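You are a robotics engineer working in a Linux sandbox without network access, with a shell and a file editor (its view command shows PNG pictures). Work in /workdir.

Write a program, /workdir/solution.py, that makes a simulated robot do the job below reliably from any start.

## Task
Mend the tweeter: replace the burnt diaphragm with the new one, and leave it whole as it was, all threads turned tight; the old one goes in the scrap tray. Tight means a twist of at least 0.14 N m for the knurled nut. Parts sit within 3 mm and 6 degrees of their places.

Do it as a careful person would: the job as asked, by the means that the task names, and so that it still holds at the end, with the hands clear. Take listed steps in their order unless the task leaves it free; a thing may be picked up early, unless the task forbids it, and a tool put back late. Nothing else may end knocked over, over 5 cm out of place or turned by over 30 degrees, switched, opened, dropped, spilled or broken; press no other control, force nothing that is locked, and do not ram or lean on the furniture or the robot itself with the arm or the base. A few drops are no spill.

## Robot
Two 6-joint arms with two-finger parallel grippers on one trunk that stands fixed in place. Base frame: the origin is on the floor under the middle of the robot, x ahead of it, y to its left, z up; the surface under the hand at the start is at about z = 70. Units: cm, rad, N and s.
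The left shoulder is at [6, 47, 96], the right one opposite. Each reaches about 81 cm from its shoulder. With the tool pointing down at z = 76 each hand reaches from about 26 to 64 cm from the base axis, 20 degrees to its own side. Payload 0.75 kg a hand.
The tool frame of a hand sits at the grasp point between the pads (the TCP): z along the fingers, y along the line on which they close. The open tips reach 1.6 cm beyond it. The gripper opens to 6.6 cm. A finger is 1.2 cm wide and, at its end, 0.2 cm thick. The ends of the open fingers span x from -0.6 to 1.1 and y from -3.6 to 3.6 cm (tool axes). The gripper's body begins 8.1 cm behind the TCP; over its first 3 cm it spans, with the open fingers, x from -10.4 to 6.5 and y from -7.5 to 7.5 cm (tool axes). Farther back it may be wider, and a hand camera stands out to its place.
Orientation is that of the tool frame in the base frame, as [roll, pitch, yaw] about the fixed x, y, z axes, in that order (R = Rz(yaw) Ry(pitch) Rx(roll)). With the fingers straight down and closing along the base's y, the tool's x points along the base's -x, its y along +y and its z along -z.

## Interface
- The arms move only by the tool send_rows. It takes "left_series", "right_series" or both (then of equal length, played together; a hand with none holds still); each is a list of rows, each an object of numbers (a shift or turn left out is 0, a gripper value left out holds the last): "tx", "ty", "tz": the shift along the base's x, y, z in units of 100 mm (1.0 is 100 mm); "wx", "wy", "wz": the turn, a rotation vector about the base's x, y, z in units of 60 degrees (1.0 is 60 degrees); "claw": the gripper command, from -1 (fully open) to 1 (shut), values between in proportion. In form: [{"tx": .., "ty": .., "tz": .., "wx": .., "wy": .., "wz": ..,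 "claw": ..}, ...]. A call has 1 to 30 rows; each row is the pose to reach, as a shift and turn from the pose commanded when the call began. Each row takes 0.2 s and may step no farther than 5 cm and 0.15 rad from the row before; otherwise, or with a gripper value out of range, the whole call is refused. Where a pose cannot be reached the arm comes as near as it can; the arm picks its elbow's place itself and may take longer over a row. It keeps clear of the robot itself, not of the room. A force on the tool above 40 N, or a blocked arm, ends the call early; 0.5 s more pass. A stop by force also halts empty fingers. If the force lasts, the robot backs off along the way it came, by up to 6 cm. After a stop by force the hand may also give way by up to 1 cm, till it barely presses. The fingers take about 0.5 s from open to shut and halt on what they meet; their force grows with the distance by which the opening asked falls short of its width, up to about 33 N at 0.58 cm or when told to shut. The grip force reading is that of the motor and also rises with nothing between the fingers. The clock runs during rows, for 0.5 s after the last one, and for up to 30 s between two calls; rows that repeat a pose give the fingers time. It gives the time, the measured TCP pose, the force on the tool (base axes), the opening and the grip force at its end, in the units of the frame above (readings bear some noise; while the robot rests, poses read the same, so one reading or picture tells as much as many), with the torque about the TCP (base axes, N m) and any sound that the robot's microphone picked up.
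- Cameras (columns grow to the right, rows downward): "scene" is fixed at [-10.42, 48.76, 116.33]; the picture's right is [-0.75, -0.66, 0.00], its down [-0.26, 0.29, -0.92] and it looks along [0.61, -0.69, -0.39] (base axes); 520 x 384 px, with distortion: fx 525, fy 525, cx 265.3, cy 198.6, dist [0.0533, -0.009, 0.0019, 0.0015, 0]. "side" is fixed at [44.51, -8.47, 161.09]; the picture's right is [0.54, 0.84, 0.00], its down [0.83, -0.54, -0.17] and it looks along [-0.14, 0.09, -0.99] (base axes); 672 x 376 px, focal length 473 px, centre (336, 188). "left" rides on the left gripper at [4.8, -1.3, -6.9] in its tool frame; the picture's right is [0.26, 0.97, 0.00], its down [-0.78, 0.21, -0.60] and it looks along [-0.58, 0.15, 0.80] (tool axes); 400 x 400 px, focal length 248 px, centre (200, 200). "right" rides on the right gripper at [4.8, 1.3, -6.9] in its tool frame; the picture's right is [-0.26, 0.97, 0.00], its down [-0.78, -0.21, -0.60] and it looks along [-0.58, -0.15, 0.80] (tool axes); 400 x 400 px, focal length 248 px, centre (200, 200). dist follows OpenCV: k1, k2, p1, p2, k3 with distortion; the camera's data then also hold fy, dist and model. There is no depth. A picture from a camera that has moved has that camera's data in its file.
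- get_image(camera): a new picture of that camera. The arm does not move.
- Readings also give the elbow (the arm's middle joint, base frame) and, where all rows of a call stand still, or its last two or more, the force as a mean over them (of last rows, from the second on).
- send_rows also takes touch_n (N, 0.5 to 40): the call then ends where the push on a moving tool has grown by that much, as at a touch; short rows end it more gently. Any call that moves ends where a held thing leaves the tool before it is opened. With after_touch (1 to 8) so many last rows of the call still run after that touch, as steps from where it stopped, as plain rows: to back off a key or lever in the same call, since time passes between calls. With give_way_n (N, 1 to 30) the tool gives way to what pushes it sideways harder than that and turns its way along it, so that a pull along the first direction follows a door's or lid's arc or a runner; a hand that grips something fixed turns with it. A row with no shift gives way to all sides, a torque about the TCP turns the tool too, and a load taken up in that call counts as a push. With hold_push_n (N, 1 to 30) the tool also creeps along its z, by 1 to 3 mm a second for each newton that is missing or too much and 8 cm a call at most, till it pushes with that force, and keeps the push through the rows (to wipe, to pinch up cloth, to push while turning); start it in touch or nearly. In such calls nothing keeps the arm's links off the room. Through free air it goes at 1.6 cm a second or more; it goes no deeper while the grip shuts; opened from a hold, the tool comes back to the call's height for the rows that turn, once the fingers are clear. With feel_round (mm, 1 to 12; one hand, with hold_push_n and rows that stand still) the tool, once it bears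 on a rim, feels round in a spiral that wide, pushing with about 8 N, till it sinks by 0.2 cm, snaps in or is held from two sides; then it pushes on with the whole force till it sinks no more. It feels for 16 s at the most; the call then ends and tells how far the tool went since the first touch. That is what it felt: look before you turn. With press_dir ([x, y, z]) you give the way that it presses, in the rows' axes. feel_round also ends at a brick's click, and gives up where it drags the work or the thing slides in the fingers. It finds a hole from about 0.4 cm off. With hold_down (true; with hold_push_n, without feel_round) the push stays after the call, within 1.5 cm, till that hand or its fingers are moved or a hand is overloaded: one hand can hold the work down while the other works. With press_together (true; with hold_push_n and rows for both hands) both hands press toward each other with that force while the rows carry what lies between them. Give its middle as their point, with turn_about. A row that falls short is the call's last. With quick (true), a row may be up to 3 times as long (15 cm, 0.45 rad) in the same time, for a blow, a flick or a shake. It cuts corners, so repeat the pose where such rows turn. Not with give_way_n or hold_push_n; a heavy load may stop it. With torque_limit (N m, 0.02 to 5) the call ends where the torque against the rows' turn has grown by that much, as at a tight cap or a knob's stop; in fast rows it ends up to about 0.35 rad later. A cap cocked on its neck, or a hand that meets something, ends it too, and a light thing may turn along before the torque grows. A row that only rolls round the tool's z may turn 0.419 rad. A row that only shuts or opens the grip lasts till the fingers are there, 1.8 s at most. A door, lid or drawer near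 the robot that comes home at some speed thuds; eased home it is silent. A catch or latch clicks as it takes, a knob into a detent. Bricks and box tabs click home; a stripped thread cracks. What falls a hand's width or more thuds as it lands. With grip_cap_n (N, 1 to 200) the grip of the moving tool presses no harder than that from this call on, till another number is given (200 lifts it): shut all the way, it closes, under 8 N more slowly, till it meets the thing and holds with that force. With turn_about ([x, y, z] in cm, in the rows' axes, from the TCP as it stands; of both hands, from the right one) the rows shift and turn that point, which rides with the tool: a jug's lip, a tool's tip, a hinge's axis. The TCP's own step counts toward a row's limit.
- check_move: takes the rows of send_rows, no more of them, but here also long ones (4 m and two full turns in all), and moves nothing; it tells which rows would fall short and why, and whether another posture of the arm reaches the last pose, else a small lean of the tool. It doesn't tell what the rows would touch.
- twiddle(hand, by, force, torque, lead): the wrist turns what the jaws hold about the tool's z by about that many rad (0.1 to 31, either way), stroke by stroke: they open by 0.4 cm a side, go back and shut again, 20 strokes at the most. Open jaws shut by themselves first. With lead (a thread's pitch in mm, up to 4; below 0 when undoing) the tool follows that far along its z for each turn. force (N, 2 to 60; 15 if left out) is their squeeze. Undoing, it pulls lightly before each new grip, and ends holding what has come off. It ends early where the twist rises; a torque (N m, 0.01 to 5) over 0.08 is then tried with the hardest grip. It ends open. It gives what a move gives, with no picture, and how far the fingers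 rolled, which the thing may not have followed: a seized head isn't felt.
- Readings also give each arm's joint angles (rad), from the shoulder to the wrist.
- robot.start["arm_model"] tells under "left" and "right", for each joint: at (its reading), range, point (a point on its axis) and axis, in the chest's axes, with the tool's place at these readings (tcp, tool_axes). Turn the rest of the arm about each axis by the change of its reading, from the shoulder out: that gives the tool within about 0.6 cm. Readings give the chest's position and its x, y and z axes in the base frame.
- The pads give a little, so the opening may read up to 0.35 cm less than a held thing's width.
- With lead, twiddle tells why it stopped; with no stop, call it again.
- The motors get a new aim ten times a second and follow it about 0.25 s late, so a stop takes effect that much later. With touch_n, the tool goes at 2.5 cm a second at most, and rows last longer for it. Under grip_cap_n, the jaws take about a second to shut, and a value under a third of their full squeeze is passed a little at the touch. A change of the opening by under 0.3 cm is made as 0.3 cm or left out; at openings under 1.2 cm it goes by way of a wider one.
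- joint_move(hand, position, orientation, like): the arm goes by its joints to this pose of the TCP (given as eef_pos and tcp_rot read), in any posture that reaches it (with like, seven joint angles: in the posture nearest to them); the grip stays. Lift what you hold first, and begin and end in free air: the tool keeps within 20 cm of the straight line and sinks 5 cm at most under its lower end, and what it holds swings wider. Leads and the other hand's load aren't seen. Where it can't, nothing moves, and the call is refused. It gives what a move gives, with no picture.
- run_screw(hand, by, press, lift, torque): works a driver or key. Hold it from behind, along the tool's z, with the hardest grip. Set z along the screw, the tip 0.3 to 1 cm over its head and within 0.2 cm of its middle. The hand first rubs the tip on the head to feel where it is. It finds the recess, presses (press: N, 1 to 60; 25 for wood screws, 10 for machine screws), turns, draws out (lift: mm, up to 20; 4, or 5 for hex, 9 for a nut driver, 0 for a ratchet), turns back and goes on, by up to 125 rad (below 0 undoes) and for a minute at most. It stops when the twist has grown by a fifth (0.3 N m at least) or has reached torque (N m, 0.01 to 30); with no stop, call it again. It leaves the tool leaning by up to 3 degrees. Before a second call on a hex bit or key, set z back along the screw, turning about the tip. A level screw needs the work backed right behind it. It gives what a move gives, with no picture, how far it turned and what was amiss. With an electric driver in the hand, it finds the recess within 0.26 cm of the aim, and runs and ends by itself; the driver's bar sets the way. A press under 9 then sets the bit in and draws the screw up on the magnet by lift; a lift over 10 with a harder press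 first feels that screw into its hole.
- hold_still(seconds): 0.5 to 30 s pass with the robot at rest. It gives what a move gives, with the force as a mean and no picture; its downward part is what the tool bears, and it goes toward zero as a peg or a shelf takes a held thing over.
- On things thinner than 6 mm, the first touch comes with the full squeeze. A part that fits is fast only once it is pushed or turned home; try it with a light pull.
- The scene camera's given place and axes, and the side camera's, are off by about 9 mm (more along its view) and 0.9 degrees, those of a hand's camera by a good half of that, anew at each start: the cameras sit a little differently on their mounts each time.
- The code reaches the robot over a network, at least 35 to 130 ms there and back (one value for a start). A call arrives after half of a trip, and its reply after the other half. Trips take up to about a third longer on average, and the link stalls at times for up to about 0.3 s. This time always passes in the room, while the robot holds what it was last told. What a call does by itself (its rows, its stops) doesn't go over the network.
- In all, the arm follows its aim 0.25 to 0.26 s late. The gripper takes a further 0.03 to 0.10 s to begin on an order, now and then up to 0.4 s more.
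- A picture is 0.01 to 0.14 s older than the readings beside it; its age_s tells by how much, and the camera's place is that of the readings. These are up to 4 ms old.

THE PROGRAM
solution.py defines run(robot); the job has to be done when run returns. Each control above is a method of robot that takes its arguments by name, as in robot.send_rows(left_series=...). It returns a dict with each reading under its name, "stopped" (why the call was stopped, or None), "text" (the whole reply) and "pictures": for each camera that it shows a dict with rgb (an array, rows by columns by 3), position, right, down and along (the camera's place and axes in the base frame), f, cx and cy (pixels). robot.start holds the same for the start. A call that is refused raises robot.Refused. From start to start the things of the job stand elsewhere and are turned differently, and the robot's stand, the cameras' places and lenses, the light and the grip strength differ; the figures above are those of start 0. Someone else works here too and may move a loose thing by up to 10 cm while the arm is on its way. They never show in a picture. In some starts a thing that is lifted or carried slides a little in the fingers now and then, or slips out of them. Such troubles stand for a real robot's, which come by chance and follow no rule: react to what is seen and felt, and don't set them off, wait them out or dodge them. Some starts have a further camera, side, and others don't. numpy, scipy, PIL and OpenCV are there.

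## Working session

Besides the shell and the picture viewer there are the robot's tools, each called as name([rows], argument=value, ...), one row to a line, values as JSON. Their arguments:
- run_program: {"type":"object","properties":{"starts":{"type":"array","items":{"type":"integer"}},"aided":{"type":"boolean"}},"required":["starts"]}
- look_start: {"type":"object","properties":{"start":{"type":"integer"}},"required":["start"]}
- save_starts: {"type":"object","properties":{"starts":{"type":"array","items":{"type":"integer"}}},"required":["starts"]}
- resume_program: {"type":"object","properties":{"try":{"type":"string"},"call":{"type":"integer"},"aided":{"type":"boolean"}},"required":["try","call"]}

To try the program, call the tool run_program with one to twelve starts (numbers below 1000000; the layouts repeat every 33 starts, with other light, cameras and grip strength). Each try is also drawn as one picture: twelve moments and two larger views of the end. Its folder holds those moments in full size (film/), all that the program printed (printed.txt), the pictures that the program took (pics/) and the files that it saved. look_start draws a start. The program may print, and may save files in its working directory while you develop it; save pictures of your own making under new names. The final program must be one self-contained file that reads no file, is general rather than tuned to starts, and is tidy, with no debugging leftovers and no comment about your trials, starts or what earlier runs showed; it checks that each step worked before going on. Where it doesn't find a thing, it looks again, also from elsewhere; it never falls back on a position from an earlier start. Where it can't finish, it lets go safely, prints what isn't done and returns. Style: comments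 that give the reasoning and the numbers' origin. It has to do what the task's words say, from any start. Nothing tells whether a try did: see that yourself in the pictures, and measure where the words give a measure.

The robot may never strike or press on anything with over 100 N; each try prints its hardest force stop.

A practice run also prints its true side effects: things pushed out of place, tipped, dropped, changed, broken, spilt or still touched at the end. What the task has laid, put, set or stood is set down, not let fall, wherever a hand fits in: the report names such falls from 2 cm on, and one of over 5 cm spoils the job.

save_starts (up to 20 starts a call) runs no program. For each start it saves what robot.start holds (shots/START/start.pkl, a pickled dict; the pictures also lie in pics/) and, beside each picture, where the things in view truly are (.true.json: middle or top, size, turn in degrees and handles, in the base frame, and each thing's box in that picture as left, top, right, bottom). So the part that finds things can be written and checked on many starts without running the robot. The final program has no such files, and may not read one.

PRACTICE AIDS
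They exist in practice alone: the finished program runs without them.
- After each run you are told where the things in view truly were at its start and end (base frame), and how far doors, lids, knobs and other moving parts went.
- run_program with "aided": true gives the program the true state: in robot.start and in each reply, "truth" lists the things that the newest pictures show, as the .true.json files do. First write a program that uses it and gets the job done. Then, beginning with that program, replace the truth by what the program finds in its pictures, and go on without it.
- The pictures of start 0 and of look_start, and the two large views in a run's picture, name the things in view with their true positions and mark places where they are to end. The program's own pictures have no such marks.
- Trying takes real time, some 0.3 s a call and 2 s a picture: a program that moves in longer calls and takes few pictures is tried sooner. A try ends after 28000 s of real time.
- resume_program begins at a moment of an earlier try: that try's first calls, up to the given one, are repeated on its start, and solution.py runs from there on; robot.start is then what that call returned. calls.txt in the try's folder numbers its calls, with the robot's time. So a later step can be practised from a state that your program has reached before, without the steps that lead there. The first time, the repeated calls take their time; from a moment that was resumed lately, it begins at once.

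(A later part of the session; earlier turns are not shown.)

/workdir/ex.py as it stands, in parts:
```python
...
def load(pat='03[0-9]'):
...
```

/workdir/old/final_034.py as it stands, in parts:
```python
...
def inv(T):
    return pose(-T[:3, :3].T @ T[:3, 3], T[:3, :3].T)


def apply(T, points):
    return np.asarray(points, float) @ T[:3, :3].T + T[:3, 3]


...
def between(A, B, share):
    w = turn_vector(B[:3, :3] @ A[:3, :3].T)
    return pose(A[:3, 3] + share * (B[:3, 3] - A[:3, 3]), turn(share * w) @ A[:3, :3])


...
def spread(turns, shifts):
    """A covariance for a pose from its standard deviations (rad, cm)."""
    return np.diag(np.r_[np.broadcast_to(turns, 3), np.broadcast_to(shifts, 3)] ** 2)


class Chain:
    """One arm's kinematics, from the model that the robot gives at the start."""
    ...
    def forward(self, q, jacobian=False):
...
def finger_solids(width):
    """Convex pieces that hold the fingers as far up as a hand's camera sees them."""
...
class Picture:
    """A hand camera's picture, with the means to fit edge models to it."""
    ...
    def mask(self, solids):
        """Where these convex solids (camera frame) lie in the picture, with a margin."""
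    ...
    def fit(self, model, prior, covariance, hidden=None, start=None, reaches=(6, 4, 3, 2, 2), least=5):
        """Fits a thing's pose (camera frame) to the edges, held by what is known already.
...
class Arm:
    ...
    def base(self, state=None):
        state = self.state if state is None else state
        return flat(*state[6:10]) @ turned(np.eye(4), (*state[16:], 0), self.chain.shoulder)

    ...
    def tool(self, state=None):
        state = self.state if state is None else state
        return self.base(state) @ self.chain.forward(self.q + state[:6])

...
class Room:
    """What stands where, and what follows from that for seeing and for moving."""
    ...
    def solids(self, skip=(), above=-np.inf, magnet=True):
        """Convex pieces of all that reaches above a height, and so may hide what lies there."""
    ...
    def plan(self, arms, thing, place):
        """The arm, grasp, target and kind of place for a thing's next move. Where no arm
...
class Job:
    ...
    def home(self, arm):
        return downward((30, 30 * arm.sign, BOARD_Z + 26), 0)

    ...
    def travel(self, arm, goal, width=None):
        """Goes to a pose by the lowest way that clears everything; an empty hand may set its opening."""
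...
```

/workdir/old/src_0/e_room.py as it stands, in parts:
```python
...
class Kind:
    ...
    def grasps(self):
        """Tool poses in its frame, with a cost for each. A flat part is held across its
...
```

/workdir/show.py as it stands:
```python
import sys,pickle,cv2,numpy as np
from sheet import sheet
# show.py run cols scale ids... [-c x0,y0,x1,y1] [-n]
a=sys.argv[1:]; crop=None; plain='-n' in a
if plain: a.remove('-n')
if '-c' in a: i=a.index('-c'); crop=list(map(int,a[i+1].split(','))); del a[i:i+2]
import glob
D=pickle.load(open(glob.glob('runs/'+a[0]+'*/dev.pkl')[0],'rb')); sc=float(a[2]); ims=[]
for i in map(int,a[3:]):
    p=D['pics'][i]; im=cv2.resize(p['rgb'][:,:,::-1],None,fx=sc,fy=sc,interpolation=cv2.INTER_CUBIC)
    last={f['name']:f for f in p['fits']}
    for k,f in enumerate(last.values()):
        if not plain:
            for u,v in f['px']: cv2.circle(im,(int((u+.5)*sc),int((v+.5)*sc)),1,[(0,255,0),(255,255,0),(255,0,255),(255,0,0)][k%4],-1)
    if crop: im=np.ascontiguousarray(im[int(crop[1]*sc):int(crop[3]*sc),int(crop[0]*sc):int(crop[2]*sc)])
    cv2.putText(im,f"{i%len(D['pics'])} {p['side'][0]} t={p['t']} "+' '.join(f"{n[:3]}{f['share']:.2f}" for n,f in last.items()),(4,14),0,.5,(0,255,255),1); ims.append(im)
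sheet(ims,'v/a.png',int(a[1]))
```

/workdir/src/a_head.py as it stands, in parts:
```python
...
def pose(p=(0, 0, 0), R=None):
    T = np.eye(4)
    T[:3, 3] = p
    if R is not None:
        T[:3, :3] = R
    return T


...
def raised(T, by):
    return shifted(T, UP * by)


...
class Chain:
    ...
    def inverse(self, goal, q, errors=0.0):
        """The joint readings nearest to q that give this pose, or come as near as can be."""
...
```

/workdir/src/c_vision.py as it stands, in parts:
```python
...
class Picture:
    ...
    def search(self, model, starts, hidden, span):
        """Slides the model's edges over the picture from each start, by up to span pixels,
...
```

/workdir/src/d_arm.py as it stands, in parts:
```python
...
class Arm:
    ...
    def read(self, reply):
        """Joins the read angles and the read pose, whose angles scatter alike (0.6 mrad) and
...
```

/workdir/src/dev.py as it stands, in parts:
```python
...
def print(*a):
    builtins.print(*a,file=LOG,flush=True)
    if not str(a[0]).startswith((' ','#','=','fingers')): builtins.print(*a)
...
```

```bash
cd /workdir && export OMP_NUM_THREADS=1 OPENBLAS_NUM_THREADS=1 && sed -n 72,84p runs/035_start375/calls.txt; python3 - <<'E'
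import pickle,numpy as np
np.set_printoptions(precision=3,suppress=True,linewidth=200)
D=pickle.load(open('runs/035_start375/dev.pkl','rb'))
for c in D['calls']:
    if 74<=c['call']<=83: print(c['call'],c['t'],c['side'],c['n'],'q',c['q'],'aim',c['aim'],'tool',c['tool'][:3,3],c['width'])
for i in (17,18,19):
    p=D['pics'][i]; print(i,p['call'],p['q'],p['state'][:10],p['camera'][:3,3])
import importlib.util
sp=importlib.util.spec_from_file_location('s','old/final_034.py'); S=importlib.util.module_from_spec(sp); sp.loader.exec_module(S)
st=D['checkpoints'][2]['start']
ch=S.Chain(st,'left')
import json
for i,n in ((17,'098'),(18,'119'),(19,'140')):
    T=ch.forward(D['pics'][i]['q']); print(i,S.apply(T,(4.8,-1.3,-6.9)),json.load(open(f'runs/035_start375/pics/{n}_left.json')))
E
```

```text
72 134.3 s send_rows
73 135.7 s send_rows
74 135.7 s get_image
75 142.6 s send_rows
76 143.4 s joint_move
77 146.6 s send_rows
78 146.7 s get_image
79 147.9 s send_rows
80 149.3 s send_rows
81 150.3 s send_rows
82 151.3 s send_rows
83 152.3 s send_rows
84 153.3 s send_rows
75 142.6 right 12 q [ 0.631 -0.173  2.067 -0.063  1.225  0.607] aim [ 0.626 -0.198  2.067 -0.062  1.227  0.608] tool [-12.999 -28.546  26.374] 3.38
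77 146.6 left 13 q [ 0.878  1.131  0.522 -0.023  1.513  0.331] aim [ 0.88   1.121  0.527 -0.023  1.508  0.327] tool [ 0.056  2.878 10.   ] 3.39
79 147.9 left 3 q [ 0.878  1.136  0.557 -0.023  1.518  0.321] aim [ 0.875  1.131  0.551 -0.022  1.524  0.32 ] tool [-0.215  2.99   9.394] 3.39
80 149.3 left 4 q [ 0.875  1.157  0.56  -0.019  1.493  0.315] aim [ 0.873  1.153  0.568 -0.022  1.477  0.323] tool [-0.085  2.976  8.061] 3.38
81 150.3 left 2 q [ 0.875  1.153  0.569 -0.019  1.488  0.315] aim [ 0.875  1.157  0.558 -0.019  1.488  0.317] tool [-0.11   3.002  8.044] 3.36
82 151.3 left 2 q [ 0.875  1.152  0.571 -0.019  1.485  0.315] aim [ 0.875  1.158  0.567 -0.019  1.483  0.317] tool [-0.09   2.991  8.056] 3.38
83 152.3 left 2 q [ 0.875  1.152  0.57  -0.019  1.486  0.315] aim [ 0.875  1.161  0.569 -0.019  1.48   0.317] tool [-0.084  2.983  8.066] 3.38
17 78 [ 0.878  1.131  0.522 -0.023  1.513  0.331] [  0.007   0.011  -0.015   0.014  -0.074   0.016 -44.477   2.046 -70.864   0.018] [-4.957  4.557 17.473]
18 97 [ 0.875  1.15   0.574 -0.019  1.48   0.314] [  0.005  -0.013  -0.009   0.016  -0.08    0.02  -44.408   1.761 -71.383   0.016] [-5.212  5.115 14.936]
19 116 [ 0.875  1.135  0.558 -0.021  1.513  0.321] [  0.005  -0.013  -0.009   0.016  -0.08    0.02  -44.408   1.761 -71.383   0.016] [-5.248  5.121 16.274]
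17 [39.312  2.992 87.88 ] {'position': [39.45, 2.91, 88.05], 'right': [0.2835, 0.9585, 0.0294], 'down': [0.7658, -0.2447, 0.5947], 'along': [0.5772, -0.146, -0.8035], 'f': 247.7, 'cx': 200.0, 'cy': 200.0, 'age_s': 0.05}
18 [39.042  3.59  85.403] {'position': [39.14, 3.6, 85.4], 'right': [0.2985, 0.9532, 0.0491], 'down': [0.7802, -0.2734, 0.5626], 'along': [0.5497, -0.1296, -0.8252], 'f': 247.7, 'cx': 200.0, 'cy': 200.0, 'age_s': 0.025}
19 [39.022  3.569 86.74 ] {'position': [39.11, 3.57, 86.78], 'right': [0.2923, 0.9549, 0.0517], 'down': [0.7819, -0.2697, 0.5621], 'along': [0.5508, -0.1239, -0.8255], 'f': 247.7, 'cx': 200.0, 'cy': 200.0, 'age_s': 0.042}
```

```bash
cd /workdir && python3 - <<'E'
import glob,re,numpy as np
tot=0;ns=0
for f in sorted(glob.glob('runs/0[2-3]*/log.txt')):
    L=open(f).read().split('\n'); seen=False
    for i,l in enumerate(L):
        if 'checkpoint' in l and 'checkpoint 0' not in l: seen=True
        if not seen: continue
        m=re.search(r'magnet (\S+) innov mm \[(.*?)\]',l)
        if m:
            tot+=1
            v=np.array(m.group(2).split(),float)
            if np.linalg.norm(v)>2.5:
                print(f[5:-8],l.strip()[:110])
                for k in L[i+1:]:
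                    if ' magnet ' in k: print('        next',k.strip()[:110]); break
        elif 'magnet not seen' in l:
            ns+=1; 
            if '375' not in f: print('   NS',f[5:-8],l.strip()[:110])
print(tot,ns)
E
```

```text
   NS 021_start21 #343 t=574.7 pic 23 l magnet not seen [(0.58, 59)]
   NS 021_start21 #346 t=583.9 pic 24 r magnet not seen [(0.51, 57)]
   NS 021_start21 #348 t=585.3 pic 25 r magnet not seen [(0.45, 51)]
   NS 021_start21 #365 t=601.2 pic 26 r magnet not seen [(0.71, 49)]
   NS 021_start21 #368 t=607.1 pic 27 l magnet not seen [(0.59, 63)]
   NS 021_start21 #370 t=608.6 pic 28 l magnet not seen [(0.47, 49)]
   NS 022_start1 #223 t=346.2 pic 38 l magnet not seen [(0.94, 18), (0.95, 19)]
   NS 022_start1 #509 t=753.9 pic 88 l magnet not seen [(0.53, 40)]
   NS 022_start1 #513 t=757.2 pic 89 l magnet not seen [(0.69, 36)]
   NS 022_start12 #79 t=138.4 pic 19 l magnet not seen [(0.19, 62), (0.21, 61)]
   NS 022_start12 #132 t=241.9 pic 26 r magnet not seen [(0.72, 85)]
   NS 022_start12 #167 t=298.2 pic 35 l magnet not seen [(1.0, 18)]
   NS 022_start12 #298 t=515.9 pic 70 l magnet not seen [(0.18, 57), (0.19, 59)]
   NS 022_start12 #527 t=751.1 pic 96 l magnet not seen [(0.16, 61)]
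   NS 022_start14 #360 t=617.0 pic 78 l magnet not seen [(0.7, 47)]
   NS 022_start14 #363 t=623.2 pic 79 r magnet not seen [(0.64, 56)]
   NS 022_start14 #365 t=624.8 pic 80 r magnet not seen [(0.57, 47)]
   NS 022_start14 #374 t=633.3 pic 81 r magnet not seen [(0.63, 59)]
   NS 022_start14 #377 t=640.3 pic 82 l magnet not seen [(0.65, 60)]
   NS 022_start14 #379 t=641.9 pic 83 l magnet not seen [(0.47, 45)]
   NS 022_start3 #128 t=240.9 pic 28 l magnet not seen [(1.0, 11), (1.0, 12)]
   NS 022_start3 #146 t=269.9 pic 34 l magnet not seen [(0.92, 13), (0.95, 19)]
   NS 022_start3 #220 t=378.3 pic 56 l magnet not seen [(0.0, 0)]
   NS 022_start3 #222 t=379.5 pic 57 l magnet not seen [(1.0, 18)]
   NS 022_start3 #225 t=381.8 pic 58 l magnet not seen [(1.0, 16)]
   NS 022_start3 #227 t=384.0 pic 59 l magnet not seen [(1.0, 16)]
   NS 022_start5 #395 t=636.1 pic 79 r magnet not seen [(0.69, 59)]
   NS 022_start5 #413 t=653.2 pic 81 r magnet not seen [(0.73, 51)]
   NS 022_start5 #416 t=659.7 pic 82 l magnet not seen [(0.62, 53)]
   NS 022_start5 #420 t=663.2 pic 83 l magnet not seen [(0.54, 41)]
   NS 022_start7 #207 t=327.2 pic 47 r magnet not seen [(1.0, 14), (1.0, 16)]
   NS 022_start7 #378 t=590.2 pic 77 r magnet not seen [(0.68, 40)]
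   NS 022_start7 #408 t=627.5 pic 81 r magnet not seen [(0.4, 40)]
   NS 022_start7 #411 t=630.0 pic 82 r magnet not seen [(0.47, 34)]
   NS 022_start7 #427 t=644.7 pic 83 r magnet not seen [(0.48, 56)]
   NS 022_start7 #449 t=665.2 pic 86 r magnet not seen [(0.75, 51)]
   NS 023_start12 #81 t=139.7 pic 19 l magnet not seen [(0.23, 57), (0.25, 52)]
   NS 023_start12 #395 t=647.4 pic 75 r magnet not seen [(0.69, 29)]
   NS 023_start12 #399 t=654.9 pic 76 l magnet not seen [(0.08, 50)]
   NS 023_start12 #403 t=658.5 pic 77 l magnet not seen [(0.71, 38)]
   NS 023_start12 #422 t=680.7 pic 79 r magnet not seen [(0.6, 60)]
   NS 023_start12 #424 t=682.2 pic 80 r magnet not seen [(0.5, 54)]
   NS 023_start12 #442 t=699.7 pic 81 r magnet not seen [(0.6, 60)]
   NS 023_start12 #446 t=707.2 pic 82 l magnet not seen [(0.09, 53)]
   NS 023_start12 #451 t=711.8 pic 83 l magnet not seen [(0.73, 41)]
   NS 023_start19 #210 t=364.0 pic 40 r magnet not seen [(1.0, 19), (1.0, 19)]
   NS 023_start19 #214 t=367.5 pic 41 r magnet not seen [(1.0, 12), (1.0, 17)]
   NS 023_start19 #215 t=367.5 pic 42 r magnet not seen [(1.0, 12), (1.0, 17)]
   NS 023_start19 #218 t=371.6 pic 43 r magnet not seen [(0.69, 26), (1.0, 18)]
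   NS 023_start19 #220 t=373.4 pic 44 r magnet not seen [(1.0, 17), (1.0, 19)]
   NS 023_start19 #222 t=374.8 pic 45 r magnet not seen [(0.5, 30), (1.0, 14)]
   NS 023_start19 #233 t=385.8 pic 46 r magnet not seen [(0.95, 19), (1.0, 17)]
   NS 023_start19 #453 t=733.8 pic 79 r magnet not seen [(0.73, 59)]
   NS 023_start19 #476 t=764.3 pic 83 r magnet not seen [(0.42, 38)]
   NS 023_start19 #481 t=769.1 pic 84 r magnet not seen [(0.63, 30)]
   NS 023_start19 #504 t=793.2 pic 85 r magnet not seen [(0.4, 40)]
   NS 023_start19 #508 t=800.9 pic 86 l magnet not seen [(0.55, 53)]
   NS 023_start19 #512 t=804.7 pic 87 l magnet not seen [(0.57, 47)]
   NS 023_start28 #384 t=630.1 pic 75 r magnet not seen [(0.63, 51)]
   NS 023_start28 #388 t=637.8 pic 76 l magnet not seen [(0.4, 47)]
   NS 023_start28 #394 t=643.3 pic 77 l magnet not seen [(0.38, 42)]
   NS 023_start28 #402 t=650.6 pic 78 l magnet not seen [(0.65, 51)]
   NS 023_start28 #406 t=658.4 pic 79 r magnet not seen [(0.51, 57)]
   NS 023_start28 #408 t=659.9 pic 80 r magnet not seen [(0.45, 47)]
   NS 023_start28 #428 t=679.1 pic 81 r magnet not seen [(0.67, 63)]
   NS 023_start28 #432 t=686.0 pic 82 l magnet not seen [(0.44, 52)]
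   NS 023_start28 #435 t=688.5 pic 83 l magnet not seen [(0.5, 46)]
   NS 023_start28 #448 t=700.9 pic 84 l magnet not seen [(0.62, 52)]
   NS 023_start30 #387 t=638.0 pic 77 r magnet not seen [(0.37, 62)]
   NS 023_start30 #391 t=645.0 pic 78 l magnet not seen [(0.43, 54)]
   NS 023_start30 #396 t=649.6 pic 79 l magnet not seen [(0.42, 38)]
   NS 023_start30 #404 t=656.9 pic 80 l magnet not seen [(0.52, 46)]
   NS 023_start30 #408 t=664.4 pic 81 r magnet not seen [(0.51, 57)]
   NS 023_start30 #412 t=668.0 pic 82 r magnet not seen [(0.48, 50)]
   NS 023_start30 #422 t=678.0 pic 83 r magnet not seen [(0.41, 59)]
   NS 023_start30 #426 t=685.0 pic 84 l magnet not seen [(0.55, 60)]
   NS 023_start30 #428 t=686.5 pic 85 l magnet not seen [(0.35, 43)]
   NS 023_start30 #437 t=695.3 pic 86 l magnet not seen [(0.7, 46)]
   NS 023_start31 #548 t=773.5 pic 78 l magnet not seen [(0.75, 44)]
   NS 023_start31 #552 t=780.9 pic 79 r magnet not seen [(0.57, 53)]
   NS 023_start31 #557 t=785.3 pic 80 r magnet not seen [(0.59, 41)]
   NS 023_start31 #569 t=796.4 pic 81 r magnet not seen [(0.74, 66)]
   NS 023_start31 #573 t=803.7 pic 82 l magnet not seen [(0.62, 58)]
   NS 023_start31 #580 t=810.0 pic 83 l magnet not seen [(0.57, 37)]
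   NS 023_start31 #600 t=829.0 pic 84 l magnet not seen [(0.7, 50)]
023_start8 #93 t=151.8 pic 19 l magnet 1.00/52 innov mm [ 1.6 -1.7  3. ] deg [-0.4 -0.3 -0.1]
        next #98 t=156.3 pic 20 l magnet not seen [(0.32, 57)]
   NS 023_start8 #98 t=156.3 pic 20 l magnet not seen [(0.32, 57)]
023_start8 #152 t=254.2 pic 21 l magnet 1.00/31 innov mm [-1.6  0.9 -2.2] deg [0.2 0.2 0.2]
        next #165 t=277.4 pic 24 r magnet 1.00/63 innov mm [ 0.1 -0.4  0. ] deg [-0.  -0.   0.1]
   NS 027_start10 #184 t=324.5 pic 44 r magnet not seen [(0.72, 95)]
   NS 027_start10 #218 t=370.4 pic 53 r magnet not seen [(0.7, 83)]
   NS 027_start10 #228 t=384.1 pic 56 r magnet not seen [(0.6, 92)]
027_start16 #84 t=145.5 pic 19 l magnet 1.00/37 innov mm [-2.6  3.8  0.2] deg [ 0.2  0.1 -0.1]
        next #103 t=163.8 pic 20 l magnet 1.00/36 innov mm [-1.1  0.5  0.3] deg [-0.1 -0.   0.1]
027_start16 #178 t=282.7 pic 21 l magnet 1.00/37 innov mm [ 3.9 -1.9  0.2] deg [-0.2 -0.  -0.3]
        next #195 t=316.9 pic 24 r magnet 1.00/66 innov mm [-0.3  1.4 -0. ] deg [ 0.1 -0.  -0.5]
027_start16 #219 t=347.7 pic 29 l magnet 1.00/33 innov mm [-4.7  0.8 -1.3] deg [ 0.1  0.2 -0.6]
        next #221 t=351.3 pic 30 l magnet 0.91/77 innov mm [0.1 3.1 0. ] deg [-0.1 -0.1  0.2]
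027_start16 #221 t=351.3 pic 30 l magnet 0.91/77 innov mm [0.1 3.1 0. ] deg [-0.1 -0.1  0.2]
        next #244 t=374.0 pic 31 l magnet 0.95/44 innov mm [-1.1  1.   0.2] deg [-0.2 -0.  -0.1]
027_start16 #265 t=399.7 pic 33 l magnet 0.97/76 innov mm [ 3.3 -1.7  0.2] deg [-0.1 -0.3  0.3]
        next #285 t=419.6 pic 34 l magnet 0.88/60 innov mm [-0.2 -0.1 -0. ] deg [0.2 0.1 0. ]
027_start16 #327 t=478.6 pic 40 l magnet 0.95/44 innov mm [-1.7  0.8 -1.8] deg [ 0.2  0.2 -0.5]
        next #382 t=538.8 pic 48 l magnet 1.00/45 innov mm [-0.2  0.5 -0.1] deg [-0. -0.  0.]
   NS 027_start16 #685 t=944.1 pic 92 l magnet not seen [(0.65, 40)]
   NS 027_start16 #778 t=1053.6 pic 98 l magnet not seen [(0.33, 45)]
   NS 027_start16 #846 t=1131.8 pic 101 l magnet not seen [(0.34, 47)]
   NS 027_start16 #964 t=1254.3 pic 104 l magnet not seen [(0.21, 53)]
027_start16 #1006 t=1302.6 pic 107 r magnet 0.97/38 innov mm [-1.4  2.2  1.6] deg [ 0.3 -0.1  0. ]
        next #1013 t=1309.0 pic 108 r magnet 1.00/38 innov mm [ 0.2  0.3 -0. ] deg [-0.  -0.1 -0.1]
   NS 027_start16 #1072 t=1370.9 pic 112 r magnet not seen [(0.56, 54)]
   NS 027_start20 #327 t=526.8 pic 63 r magnet not seen [(0.65, 54)]
   NS 027_start20 #439 t=684.5 pic 75 r magnet not seen [(0.68, 62)]
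   NS 027_start20 #468 t=721.2 pic 79 r magnet not seen [(0.67, 61)]
   NS 027_start20 #473 t=725.7 pic 80 r magnet not seen [(0.54, 50)]
   NS 027_start20 #489 t=741.1 pic 81 r magnet not seen [(0.72, 50)]
   NS 027_start27 #416 t=653.9 pic 80 l magnet not seen [(0.61, 41)]
   NS 027_start27 #426 t=663.3 pic 81 l magnet not seen [(0.64, 33)]
   NS 027_start27 #448 t=690.3 pic 83 r magnet not seen [(0.69, 51)]
   NS 027_start27 #453 t=694.7 pic 84 r magnet not seen [(0.67, 45)]
   NS 027_start27 #466 t=710.2 pic 86 l magnet not seen [(0.52, 46)]
   NS 027_start27 #468 t=711.8 pic 87 l magnet not seen [(0.69, 35)]
   NS 027_start29 #366 t=584.6 pic 63 r magnet not seen [(0.69, 61)]
   NS 027_start29 #537 t=820.8 pic 83 r magnet not seen [(0.45, 49)]
   NS 027_start29 #540 t=823.4 pic 84 r magnet not seen [(0.46, 41)]
   NS 027_start29 #564 t=848.0 pic 85 r magnet not seen [(0.71, 49)]
   NS 027_start32 #341 t=575.4 pic 72 l magnet not seen [(0.69, 52)]
   NS 027_start32 #365 t=603.1 pic 76 l magnet not seen [(0.6, 62)]
   NS 027_start32 #369 t=606.5 pic 77 l magnet not seen [(0.49, 57)]
   NS 027_start32 #381 t=617.7 pic 78 l magnet not seen [(0.57, 47)]
   NS 027_start32 #401 t=637.0 pic 81 l magnet not seen [(0.75, 55)]
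027_start4 #164 t=281.2 pic 31 l magnet 0.97/32 innov mm [-2.2 -1.8 -0.8] deg [-0.   0.1 -0.1]
        next #166 t=284.9 pic 32 l magnet 1.00/77 innov mm [1.  0.2 0.8] deg [ 0.2 -0.2  0.3]
   NS 027_start9 #483 t=736.8 pic 78 l magnet not seen [(0.58, 48)]
   NS 027_start9 #487 t=744.3 pic 79 r magnet not seen [(0.51, 55)]
   NS 027_start9 #490 t=746.9 pic 80 r magnet not seen [(0.44, 41)]
   NS 027_start9 #499 t=755.4 pic 81 r magnet not seen [(0.6, 62)]
   NS 027_start9 #503 t=762.9 pic 82 l magnet not seen [(0.56, 59)]
   NS 027_start9 #517 t=777.2 pic 83 l magnet not seen [(0.63, 43)]
   NS 027_start9 #534 t=794.3 pic 84 l magnet not seen [(0.57, 49)]
030_start3 #67 t=141.4 pic 18 l magnet 1.00/62 innov mm [2.6 0.5 1.1] deg [-0.1 -0.2  0.3]
        next #69 t=143.9 pic 19 l magnet 0.94/67 innov mm [-2.1 -1.3 -1.1] deg [ 0.   0.3 -0.2]
030_start3 #69 t=143.9 pic 19 l magnet 0.94/67 innov mm [-2.1 -1.3 -1.1] deg [ 0.   0.3 -0.2]
        next #71 t=152.0 pic 20 l magnet 1.00/74 innov mm [2.2 1.7 0.7] deg [-0.1  0.1  0.3]
030_start3 #71 t=152.0 pic 20 l magnet 1.00/74 innov mm [2.2 1.7 0.7] deg [-0.1  0.1  0.3]
        next #73 t=154.4 pic 21 l magnet 0.93/59 innov mm [-0.  -2.2  1.4] deg [-0.3 -0.  -0.2]
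030_start3 #73 t=154.4 pic 21 l magnet 0.93/59 innov mm [-0.  -2.2  1.4] deg [-0.3 -0.  -0.2]
        next #75 t=157.2 pic 22 l magnet 0.96/54 innov mm [-1.3 -0.5 -1.1] deg [ 0.2  0.  -0.3]
   NS 030_start3 #97 t=198.9 pic 30 l magnet not seen [(0.94, 17), (0.94, 18)]
   NS 030_start3 #129 t=251.8 pic 40 l magnet not seen [(0.94, 17)]
   NS 030_start3 #552 t=1030.1 pic 131 l magnet not seen [(1.0, 10), (1.0, 9)]
   NS 030_start3 #564 t=1051.9 pic 134 l magnet not seen [(0.8, 20), (0.75, 20)]
   NS 030_start3 #615 t=1136.7 pic 149 l magnet not seen [(0.91, 11), (1.0, 16)]
   NS 030_start3 #641 t=1166.3 pic 158 l magnet not seen [(1.0, 10)]
   NS 030_start3 #644 t=1168.5 pic 159 l magnet not seen [(1.0, 17)]
   NS 030_start3 #647 t=1170.8 pic 160 l magnet not seen [(1.0, 18)]
   NS 030_start3 #649 t=1172.8 pic 161 l magnet not seen [(1.0, 16)]
   NS 030_start4 #180 t=297.9 pic 27 r magnet not seen [(0.74, 77)]
   NS 030_start4 #194 t=322.6 pic 32 r magnet not seen [(0.65, 78)]
   NS 030_start4 #200 t=333.5 pic 35 r magnet not seen [(0.6, 67), (0.66, 64)]
   NS 030_start4 #208 t=346.1 pic 39 r magnet not seen [(0.32, 47), (0.37, 49)]
   NS 030_start4 #210 t=347.6 pic 40 r magnet not seen [(0.63, 30), (0.59, 34)]
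   NS 030_start4 #236 t=394.2 pic 49 r magnet not seen [(0.3, 57), (0.58, 59)]
   NS 030_start4 #244 t=407.6 pic 53 r magnet not seen [(0.71, 69), (0.7, 69)]
   NS 030_start4 #274 t=459.5 pic 64 r magnet not seen [(0.69, 80)]
   NS 030_start4 #278 t=465.5 pic 66 r magnet not seen [(0.62, 47)]
   NS 030_start4 #282 t=473.4 pic 68 r magnet not seen [(0.27, 55), (0.3, 57)]
   NS 030_start4 #284 t=476.1 pic 69 r magnet not seen [(0.75, 24), (0.72, 25)]
   NS 032_start2 #274 t=513.3 pic 18 r magnet not seen [(0.0, 0)]
   NS 032_start2 #339 t=661.1 pic 38 r magnet not seen [(1.0, 13), (1.0, 15)]
   NS 032_start2 #343 t=664.2 pic 39 r magnet not seen [(0.41, 41), (1.0, 14)]
   NS 032_start2 #346 t=666.5 pic 40 r magnet not seen [(0.22, 45), (0.26, 39)]
   NS 032_start2 #348 t=668.9 pic 41 r magnet not seen [(0.95, 21), (1.0, 18)]
   NS 033_start4 #188 t=307.6 pic 3 r magnet not seen [(0.72, 76)]
   NS 033_start4 #194 t=322.2 pic 6 r magnet not seen [(0.65, 57)]
   NS 033_start4 #196 t=324.9 pic 7 r magnet not seen [(0.62, 74), (0.61, 75)]
035_start309 #73 t=142.9 pic 17 l magnet 1.00/60 innov mm [ 1.6 -2.7  4.4] deg [-0.6 -0.4  0. ]
        next #79 t=148.7 pic 18 l magnet not seen [(0.32, 56)]
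   NS 035_start309 #79 t=148.7 pic 18 l magnet not seen [(0.32, 56)]
035_start309 #110 t=216.4 pic 19 l magnet 1.00/43 innov mm [-1.4  1.9 -2.3] deg [0.3 0.1 0.1]
   NS 035_start342 #93 t=159.5 pic 17 l magnet not seen [(0.13, 70), (0.2, 60)]
035_start375 #78 t=146.6 pic 17 l magnet 1.00/59 innov mm [ 3.5 -5.8  8.2] deg [-1.1 -0.9  0.1]
        next #97 t=165.1 pic 18 l magnet not seen [(0.05, 55)]
1925 155
```

```bash
cd /workdir && cat mk.sh build.sh && cat > solution.py <<'E'
import pickle,numpy as np
def run(robot):
    out=[]
    print({k:v for k,v in robot.start.items() if k.startswith('left') or k=='time'})
    for k in range(8):
        r=robot.get_image(camera='left'); p=r['pictures']['left']
        print(k,[x for x in r if x!='pictures'],r.get('time'),p['position'],p.get('age_s'),r.get('left_joint angles'))
        out.append(p)
    r=robot.hold_still(seconds=1.0)
    print({k:v for k,v in r.items() if k.startswith('left') or k=='time'})
    r=robot.get_image(camera='left'); p=r['pictures']['left']; out.append(p); print(r.get('time'),p['position'],r['text'])
    pickle.dump(out,open('out.pkl','wb'))
E
```

```text
#!/bin/sh
# ./mk.sh MODES MAXDROP PDROP [RUN CHECKPOINT]
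cd /workdir
(cat x3.py xd.py; echo "MODES='$1'.split(','); MAXDROP=$2; PDROP=$3"; cat x11.py) > /tmp/h.py
./build.sh /tmp/h.py ${LAST:-11} $4 $5
#!/bin/sh
# ./build.sh final | ./build.sh harness.py [LAST [RUN CHECKPOINT|pPIC]]
cd /workdir
cat src/[a-g]_*.py > solution.py
if [ "$1" != final ]; then
cat src/dev.py $1 >> solution.py
python3 - "$@" <<'P'
import sys,glob,pickle,base64,numpy as np
a=sys.argv[1:]; r=''
if len(a)>2:
    D=pickle.load(open(glob.glob(f'runs/{a[2]}/dev.pkl')[0],'rb'))
    if a[3][0]!='p': c=D['checkpoints'][int(a[3])]
    else:
        i=int(a[3][1:]); p=D['pics'][i]; c=max((c for c in D['checkpoints'].values() if c['n']<=p['call']),key=lambda c:c['k'])
        c['n']=p['call']; c['truth']=p['truth']; c['reread']=True; c['working']=['right','left'].index(p['side'])
        for d in c['arms']:
            q=[x for x in D['pics'][:i+1] if x['side']==d['side']][-1]; k=[x for x in D['calls'] if x['side']==d['side'] and x['call']<=p['call']][-1]
            d.update(state=q['state'],covariance=q['cov'],aim=k['aim'],learned=k['learned'])
        for d,(n,pl,T) in zip(c['things'],p['things']):
            d.update(place=pl,rest=T)
            if T is None:
                d['fell']=True; L=[x['things'][[t[0] for t in x['things']].index(n)][2] for x in D['pics'][:i]]; d['last']=[x for x in L if x is not None][-1]
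    r=base64.b64encode(pickle.dumps(c)).decode(); print('resume at call',c['n'])
open('solution.py','a').write(f'LAST={a[1] if len(a)>1 else 8}\nRESUME={r!r}\n')
P
fi
python3 -c "exec(open('solution.py').read())"
```

resume_program(try="035_start375", call=77, aided=true)

```text
start 375: the program ran to its end; ended at 149 s after 10 calls; force stops 0; side effects: none; picture: runs/036_start375/film.png
truly, at the start (base frame, cm): new diaphragm middle [41.0, -12.6, 72.0], turned -47.0 degrees; black back cover middle [43.5, -2.0, 76.0], turned -90.0 degrees; knurled nut middle [43.5, 1.0, 77.5], turned -90.0 degrees; knurled nut middle [43.5, -5.0, 77.5], turned -90.0 degrees; burnt diaphragm middle [43.5, -2.0, 75.2], turned -90.0 degrees; scrap top [44.5, 13.0, 71.6], turned -90.0 degrees; scrap tray middle [44.5, 13.0, 72.6], turned -90.0 degrees; driver magnet middle [43.5, -2.0, 74.6], turned -90.0 degrees; tweeter leaflet middle [61.0, -2.0, 84.5], turned -90.0 degrees; service board middle [51.0, -2.0, 71.0], turned -90.0 degrees; small yellow t-shirt middle [41.2, -42.1, 72.6], its own corners (two of the hem, then the upper outer ends) [[43.0, -42.9, 70.1], [39.6, -37.1, 70.1], [37.4, -33.4, 70.5], [47.8, -49.4, 70.1]], the middle of its top edge [41.1, -30.6, 70.1], 24% lying open
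truly, at the end (base frame, cm): new diaphragm middle [41.0, -12.6, 72.0], turned -47.0 degrees; black back cover middle [43.5, -2.0, 76.0], turned -90.0 degrees; knurled nut middle [43.5, 1.0, 77.5], turned -90.0 degrees; knurled nut middle [33.4, -9.5, 71.9], turned -121.0 degrees; burnt diaphragm middle [43.5, -2.0, 75.2], turned -90.0 degrees; scrap top [44.5, 13.0, 71.6], turned -90.0 degrees; driver magnet middle [43.5, -2.0, 74.6], turned -90.0 degrees; service board middle [51.0, -2.0, 71.0], turned -90.0 degrees; scrap tray middle [44.5, 13.0, 72.6], turned -90.0 degrees; tweeter leaflet middle [61.0, -2.0, 84.5], turned -90.0 degrees; small yellow t-shirt middle [41.2, -42.1, 72.6], its own corners (two of the hem, then the upper outer ends) [[43.0, -42.9, 70.1], [39.6, -37.1, 70.1], [37.4, -33.4, 70.5], [47.8, -49.4, 70.1]], the middle of its top edge [41.1, -30.6, 70.1], 24% lying open
{'time': 146.6, 'left_eef_pos': [44.1, 1.82, 80.96], 'left_tcp_rot': [3.112, -0.016, 2.593], 'left_wrist_force': [-4.4, 5.6, 1.5], 'left_wrist_torque': [-0.08, 0.01, 0.02], 'left_gripper_width': 3.39, 'left_grip_force': 0.1, 'left_joint angles': [0.878, 1.131, 0.0, 0.522, -0.023, 1.513, 0.332], 'left_elbow': [25.01, 24.2, 103.42], "left joints allow a turn about the tool's z of": [3.316, -2.618]}
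0 ['stopped', 'text', 'taken', 'truth'] None [39.44  2.93 88.03] 0.04 None
1 ['stopped', 'text', 'taken', 'truth'] None [39.48  2.9  88.13] 0.04 None
2 ['stopped', 'text', 'taken', 'truth'] None [39.49  2.89 88.15] 0.044 None
3 ['stopped', 'text', 'taken', 'truth'] None [39.46  2.91 88.02] 0.024 None
4 ['stopped', 'text', 'taken', 'truth'] None [39.44  2.93 87.98] 0.028 None
5 ['stopped', 'text', 'taken', 'truth'] None [39.43  2.94 87.95] 0.042 None
6 ['stopped', 'text', 'taken', 'truth'] None [39.43  2.94 87.95] 0.045 None
7 ['stopped', 'text', 'taken', 'truth'] None [39.43  2.94 87.94] 0.026 None
{'time': 148.8, 'left_eef_pos': [44.1, 1.78, 80.94], 'left_tcp_rot': [3.112, -0.014, 2.593], 'left_wrist_force': [0.8, -0.5, 1.5], 'left_mean force': [0.71, -0.77, 1.91], 'left_wrist_torque': [-0.07, 0.0, 0.02], 'left_gripper_width': 3.39, 'left_grip_force': 0.1, 'left_joint angles': [0.878, 1.133, 0.0, 0.52, -0.023, 1.513, 0.332], 'left_elbow': [24.99, 24.09, 103.29]}
None [39.39  2.97 87.88] taken
```

```bash
cd /workdir && export OMP_NUM_THREADS=1 OPENBLAS_NUM_THREADS=1 && cat > osc.py <<'E'
import pickle,numpy as np,sys
np.set_printoptions(precision=2,suppress=True,linewidth=200)
import importlib.util
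sp=importlib.util.spec_from_file_location('s','old/final_034.py'); S=importlib.util.module_from_spec(sp); sp.loader.exec_module(S)
D=pickle.load(open('runs/035_start375/dev.pkl','rb'))
P=pickle.load(open(sys.argv[1],'rb'))
p17=D['pics'][17]; f0=p17['fits'][-1]; prior=f0['prior']
room=S.Room()
for p in P:
    pic=S.Picture(p); best=None
    for s in np.arange(0,1.3,0.25):
        st=S.between(prior,f0['T'],s)
        hid=pic.mask([S.apply(S.inv(p17['mount']),x) for x in S.finger_solids(p17['width'])]+[S.apply(st,x) for x in room.solids(magnet=False)])
        f=pic.fit(S.magnet_edges,st,S.spread(0.02,0.5),hid,st,(8,6,4,3,2,2))
        if best is None or f.share>best.share: best=f
    cam=S.inv(best.pose); tool=cam@S.inv(p17['mount'])
    print(np.array(p['position']),p['age_s'],f'{best.share:.2f}',tool[:3,3])
E
python3 osc.py runs/036_start375/out.pkl
```

```text
[39.44  2.93 88.03] 0.04 1.00 [ 0.4  2.3 10.8]
[39.48  2.9  88.13] 0.04 1.00 [ 0.35  2.35 10.7 ]
[39.49  2.89 88.15] 0.044 1.00 [ 0.27  2.45 10.53]
[39.46  2.91 88.02] 0.024 1.00 [ 0.14  2.62 10.25]
[39.44  2.93 87.98] 0.028 1.00 [ 0.09  2.67 10.15]
[39.43  2.94 87.95] 0.042 1.00 [ 0.06  2.68 10.11]
[39.43  2.94 87.95] 0.045 1.00 [ 0.06  2.7  10.08]
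[39.43  2.94 87.94] 0.026 1.00 [ 0.05  2.7  10.08]
[39.39  2.97 87.88] 0.039 1.00 [ 0.03  2.73 10.01]
```

```bash
cd /workdir && export OMP_NUM_THREADS=1 OPENBLAS_NUM_THREADS=1 && cat > path.py <<'E'
import pickle,numpy as np,sys
np.set_printoptions(precision=3,suppress=True,linewidth=200)
import importlib.util
sp=importlib.util.spec_from_file_location('s',sys.argv[1]); S=importlib.util.module_from_spec(sp); sp.loader.exec_module(S)
D=pickle.load(open('runs/035_start375/dev.pkl','rb'))
c=D['checkpoints'][2]
class R:
    start=c['start']
job=S.Job(R)
for a,d in zip(job.arms,c['arms']): a.__dict__.update(d)
for t,d in zip(job.room.things,c['things']): t.__dict__.update(d)
arm=job.arms[1]
arm.q=arm.chain.inverse(job.home(arm),arm.ready); arm.command=job.home(arm)
nut=job.room.nuts[1]
a,g,_,_=job.room.plan(job.arms,nut,S.ASIDE)
def follow(path,claw=None,free=True):
    for q in path: print(q,(arm.base()@arm.chain.forward(q+arm.state[:6]))[:3,3])
arm.follow=follow
top=S.STUD_TOP-nut.pose[2,3]
job.travel(arm,S.raised(nut.pose@nut.kind.grasps[g],top+0.9-nut.kind.hold),3.4)
print(arm.chain.limits)
E
python3 path.py old/final_034.py; grep -n "class Chain" -A75 src/a_head.py
```

```text
[ 0.655 -0.075  2.007 -0.002  1.213  0.609] [-12.565  28.767  25.084]
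[ 0.69   0.016  1.948 -0.005  1.182  0.597] [-11.427  26.43   23.667]
[ 0.719  0.108  1.881 -0.007  1.16   0.581] [-10.29   24.093  22.25 ]
[ 0.745  0.201  1.804 -0.009  1.148  0.562] [-9.152 21.757 20.833]
[ 0.768  0.294  1.717 -0.011  1.144  0.539] [-8.015 19.42  19.416]
[ 0.789  0.388  1.62  -0.013  1.15   0.514] [-6.878 17.083 17.999]
[ 0.807  0.484  1.511 -0.015  1.165  0.487] [-5.74  14.746 16.582]
[ 0.824  0.584  1.389 -0.016  1.191  0.458] [-4.603 12.41  15.166]
[ 0.839  0.689  1.248 -0.017  1.229  0.427] [-3.466 10.073 13.749]
[ 0.853  0.805  1.081 -0.019  1.283  0.395] [-2.328  7.736 12.332]
[ 0.865  0.939  0.87  -0.02   1.362  0.361] [-1.19   5.399 10.915]
[ 0.876  1.13   0.541 -0.021  1.503  0.325] [-0.053  3.063  9.498]
[[-3.054  3.054]
 [-1.815  1.222]
 [ 0.035  3.107]
 [-3.054  3.054]
 [-1.833  2.199]
 [-3.054  3.054]]
118:class Chain:
119-    """One arm's kinematics, from the model that the robot gives at the start."""
120-
121-    def __init__(self, start, side):
122-        model = start["arm_model"][side]
123-        chest = pose(start["chest position"], np.array(start["chest axes"], float).T)
124-        # One of the seven listed joints is a dummy without an axis.
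125-        self.used = [i for i, a in enumerate(model["axis"]) if np.linalg.norm(a) > 0.5]
126-        self.zero = np.array(model["at"])[self.used]
127-        self.limits = np.array(model["range"])[self.used]
128-        self.points = apply(chest, np.array(model["point"])[self.used])
129-        axes = np.array(model["axis"])[self.used] @ chest[:3, :3].T
130-        self.axes = axes / np.linalg.norm(axes, axis=1)[:, None]
131-        self.crosses = np.array([np.cross(np.eye(3), a) for a in self.axes])
132-        tool_axes = chest[:3, :3] @ np.array(model["tool_axes"]).T
133-        self.tool = pose(apply(chest, model["tcp"]), Rotation.from_matrix(tool_axes).as_matrix())
134-        self.shoulder = self.points[1]
135-        self.clockwise = float(np.sign(self.axes[-1] @ self.tool[:3, 2]))   # the arms are mirrored
136-        self.hand = float(np.linalg.norm(self.tool[:3, 3] - self.points[4]))
137-        self.upper = float(np.linalg.norm(self.points[2] - self.points[1]))
138-        self.fore = float(np.linalg.norm(self.points[4] - self.points[2]))
139-        # How far the upper arm still points up when the shoulder is at its stop.
140-        self.least_rise = float(np.arcsin((self.points[2, 2] - self.shoulder[2]) / self.upper)
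141-                                + self.zero[1] - self.limits[1, 1])
142-
143-    def forward(self, q, jacobian=False):
144-        T, axes, points = np.eye(4), [], []
145-        for axis, point, K, angle in zip(self.axes, self.points, self.crosses, q - self.zero):
146-            axes.append(T[:3, :3] @ axis)
147-            points.append(apply(T, point))
148-            R = np.eye(3) + np.sin(angle) * K + (1 - np.cos(angle)) * K @ K
149-            T = T @ pose(point - R @ point, R)
150-        T = T @ self.tool
151-        if not jacobian:
152-            return T
153-        axes = np.array(axes)
154-        return T, np.vstack([axes.T, np.cross(axes, T[:3, 3] - np.array(points)).T])
155-
156-    def inverse(self, goal, q, errors=0.0):
157-        """The joint readings nearest to q that give this pose, or come as near as can be."""
158-        q = np.array(q, float)
159-        weight = np.r_[[self.hand] * 3, 1, 1, 1]
160-        for _ in range(60):
161-            T, J = self.forward(q + errors, True)
162-            error = weight * np.r_[turn_vector(goal[:3, :3] @ T[:3, :3].T), goal[:3, 3] - T[:3, 3]]
163-            if np.abs(error).max() < 1e-3:
164-                break
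165-            J = J * weight[:, None]
166-            step = np.linalg.solve(J.T @ J + 0.05 * np.eye(6), J.T @ error)
167-            q += step * min(1.0, 0.3 / max(np.abs(step).max(), 1e-9))
168-            # The last joint turns all but full circle; its callers choose the way round.
169-            q[:-1] = np.clip(q[:-1], self.limits[:-1, 0], self.limits[:-1, 1])
170-        return q
171-
172-
```

```bash
cd /workdir && export OMP_NUM_THREADS=1 OPENBLAS_NUM_THREADS=1 && python3 show.py 027_start9 3 1.3 77 78 79 80 81 82 && grep -n "pic 7[5-9]\|pic 8[0-6]\|checkpoint" runs/027_start9/log.txt | cut -c1-190; grep -n "def magnet_edges" -B3 -A32 src/b_shapes.py; grep -n "def solids" -A25 src/e_room.py
```

```text
1:=== checkpoint 0 at call 0 t=None
20:=== checkpoint 1 at call 32 t=42.3
61:=== checkpoint 2 at call 76 t=134.4
108:=== checkpoint 3 at call 142 t=249.4
126:=== checkpoint 4 at call 163 t=283.1
147:=== checkpoint 5 at call 187 t=320.4
176:=== checkpoint 6 at call 216 t=354.3
203:=== checkpoint 7 at call 244 t=390.5
255:=== checkpoint 8 at call 297 t=496.4
322:=== checkpoint 9 at call 432 t=680.5
335:   #449 t=699.6 pic 75 r magnet 1.00/60 innov mm [-0.  -0.1  0.3] deg [ 0. -0.  0.]
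336:   #449 t=699.6 pic 75 right nut (on the studs) 0.92/51 [ 0.06 -2.96  5.55] y0.0 t0.4 d[ 0.07 -0.02 -0.03]  true [ 0.  -3.   5.6] y-51 t0
339:   #453 t=707.2 pic 76 l magnet 1.00/52 innov mm [-0.3 -0.3 -0.2] deg [-0.   0.1  0.1]
340:   #455 t=708.8 pic 77 l magnet 1.00/39 innov mm [ 0.1 -0.3  0.1] deg [-0.   0.   0.1]
358:   #483 t=736.8 pic 78 l magnet not seen [(0.58, 48)]
359:   #483 t=736.8 pic 78 left nut (on the studs) 0.88/51 [0.08 2.92 5.5 ] y0.0 t0.2 d[ 0.06 -0.15 -0.04]  true [0.05 3.   5.6 ] y-71 t0
362:   #487 t=744.3 pic 79 r magnet not seen [(0.51, 55)]
364:   #490 t=746.9 pic 80 r magnet not seen [(0.44, 41)]
372:   #499 t=755.4 pic 81 r magnet not seen [(0.6, 62)]
373:   #499 t=755.4 pic 81 right nut (on the studs) 0.94/52 [ 0.01 -2.99  5.5 ] y0.0 t0.4 d[-0.05 -0.03 -0.05]  true [ 0.05 -3.    5.6 ] y-53 t0
376:   #503 t=762.9 pic 82 l magnet not seen [(0.56, 59)]
379:   #517 t=777.2 pic 83 l magnet not seen [(0.63, 43)]
395:   #534 t=794.3 pic 84 l magnet not seen [(0.57, 49)]
396:   #534 t=794.3 pic 84 left nut (on the studs) 0.86/51 [0.1  2.93 5.51] y0.0 t0.2 d[0.01 0.   0.01]  true [0.05 3.   5.6 ] y-72 t0
397:=== checkpoint 10 at call 534 t=794.3
398:   #536 t=798.1 pic 85 l magnet 0.88/24 innov mm [-0.5  0.7 -0.8] deg [0.1 0.2 0.2]
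399:   #536 t=798.1 pic 85 scrap tray (aside) 1.00/83 [ 1.   15.24 -0.28] y0.1 t0.3 d[-0.03 -0.03 -0.06]  true [ 0.83 15.32 -0.  ] y1 t0
400:   #538 t=799.2 pic 86 l magnet 0.96/23 innov mm [-0.1  0.4  0.1] deg [-0.   0.1  0.1]
401:   #538 t=799.2 pic 86 burnt diaphragm (in the tray) 0.94/84 [ 1.06 15.03  0.33] y90.0 t0.2 d[-0.11 -0.01 -0.04]  true [ 0.94 15.02  0.35] y91 t0
128-TRAY_OUTLINE = rounded(TRAY_HALF, TRAY_CORNER, 0.5)
129-
130-
131:def magnet_edges(eye):
132-    """The corners of the black plate against the wood, and the rim of the steel top."""
133-    return np.r_[clear_of(edges(PLATE_CORNERS, np.where(facing(PLATE_CORNERS, eye), PLATE_FOOT, PLATE_TOP), BRIGHTER),
134-                          eye, MAGNET_RADIUS + 0.15, STEEL_TOP),
135-                 edges(STEEL_OUTLINE, STEEL_TOP, LESS_BLUE)]
136-
137-
138-def cover_edges(eye):
139-    foot = facing(PART_OUTLINE, eye)
140-    return np.r_[edges(PART_OUTLINE, COVER_HEIGHT, ANY, ~foot),
141-                 edges(LABEL_OUTLINE, COVER_HEIGHT, DARKER)]
142-
143-
144-def diaphragm_edges(eye):
145-    holes = [edges(circle(HOLE_RADIUS, 10, (0, y)), FLANGE, ANY) for y in (-STUD_Y, STUD_Y)]
146-    return np.vstack([edges(PART_OUTLINE, FLANGE, ANY)] + holes)
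147-
148-
149-def nut_edges(eye):
150-    wall = circle(NUT_RADIUS, 36)
151-    return np.r_[edges(NUT_OUTLINE, NUT_HEIGHT, ANY), edges(wall, COLLAR_HEIGHT, ANY, facing(wall, eye))]
152-
153-
154-def collar_edges(eye):
155-    """The top of a nut that stands upside down: its hole and the rim of its collar."""
156-    return np.r_[edges(circle(HOLE_RADIUS, 12), NUT_HEIGHT, BRIGHTER),
157-                 edges(circle(COLLAR_RADIUS, 24), NUT_HEIGHT, ANY)]
158-
159-
160-def tray_edges(eye):
161-    return edges(TRAY_OUTLINE, TRAY_HEIGHT, LESS_YELLOW)
162-
163-
141:    def solids(self, skip=(), above=-np.inf, magnet=True):
142-        """Convex pieces of all that reaches above a height, and so may hide what lies there."""
143-        solids = [prism(circle(STUD_RADIUS + 0.05, 8, (0, y))[0], STEEL_TOP, STUD_TOP) for y in (-STUD_Y, STUD_Y)]
144-        if magnet:
145-            solids += [prism(circle(MAGNET_RADIUS, 24)[0], PLATE_TOP, STEEL_TOP),
146-                       prism(rounded((CLEAT_HALF, CLEAT_HALF), 2.5, 1.0)[0], 0.0, CLEAT_TOP)]
147-        solids += [apply(thing.pose, solid) for thing in self.known(skip) for solid in thing.kind.solids]
148-        return [np.c_[solid[:, :2], np.maximum(solid[:, 2], above)] for solid in solids
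149-                if solid[:, 2].max() > above + 0.2]
150-
151-    def gap(self, points, base, skip=(), tweeter=True, close=False):
152-        """The least distance from each set of points to anything in the room. Each thing, and
153-        the pair of studs, counts as a plain block unless it is to be measured close."""
154-        x, z = points[..., 0], points[..., 2]
155-        gap = (LEAFLET_FOOT + LEAFLET_LEAN * z - x) / np.hypot(1, LEAFLET_LEAN) - 0.5
156-        gap = np.minimum(gap, np.maximum(x - base[0] - PLATFORM_END, z - base[2] - PLATFORM_TOP) - 0.5)
157-        boxes = [(thing.pose, half, corner, top if close else thing.kind.top)
158-                 for thing in self.known(skip) if thing.place != HELD and (tweeter or thing.place != STUDS)
159-                 for half, corner, _, top, _ in thing.kind.pieces[:None if close else 1]]
160-        if tweeter:
161-            boxes += [(np.eye(4), (CLEAT_HALF, CLEAT_HALF), 2.5, CLEAT_TOP),
162-                      (np.eye(4), (MAGNET_RADIUS, MAGNET_RADIUS), MAGNET_RADIUS, STEEL_TOP)]
163-            # A stud is made thicker, lest it pass between the points.
164-            boxes += ([(flat(0, y), (0.5, 0.5), 0.5, STUD_TOP) for y in (-STUD_Y, STUD_Y)] if close
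165-                      else [(np.eye(4), (STUD_RADIUS, STUD_Y + STUD_RADIUS), 0.0, STUD_TOP)])
166-        for T, half, corner, top in boxes:
```

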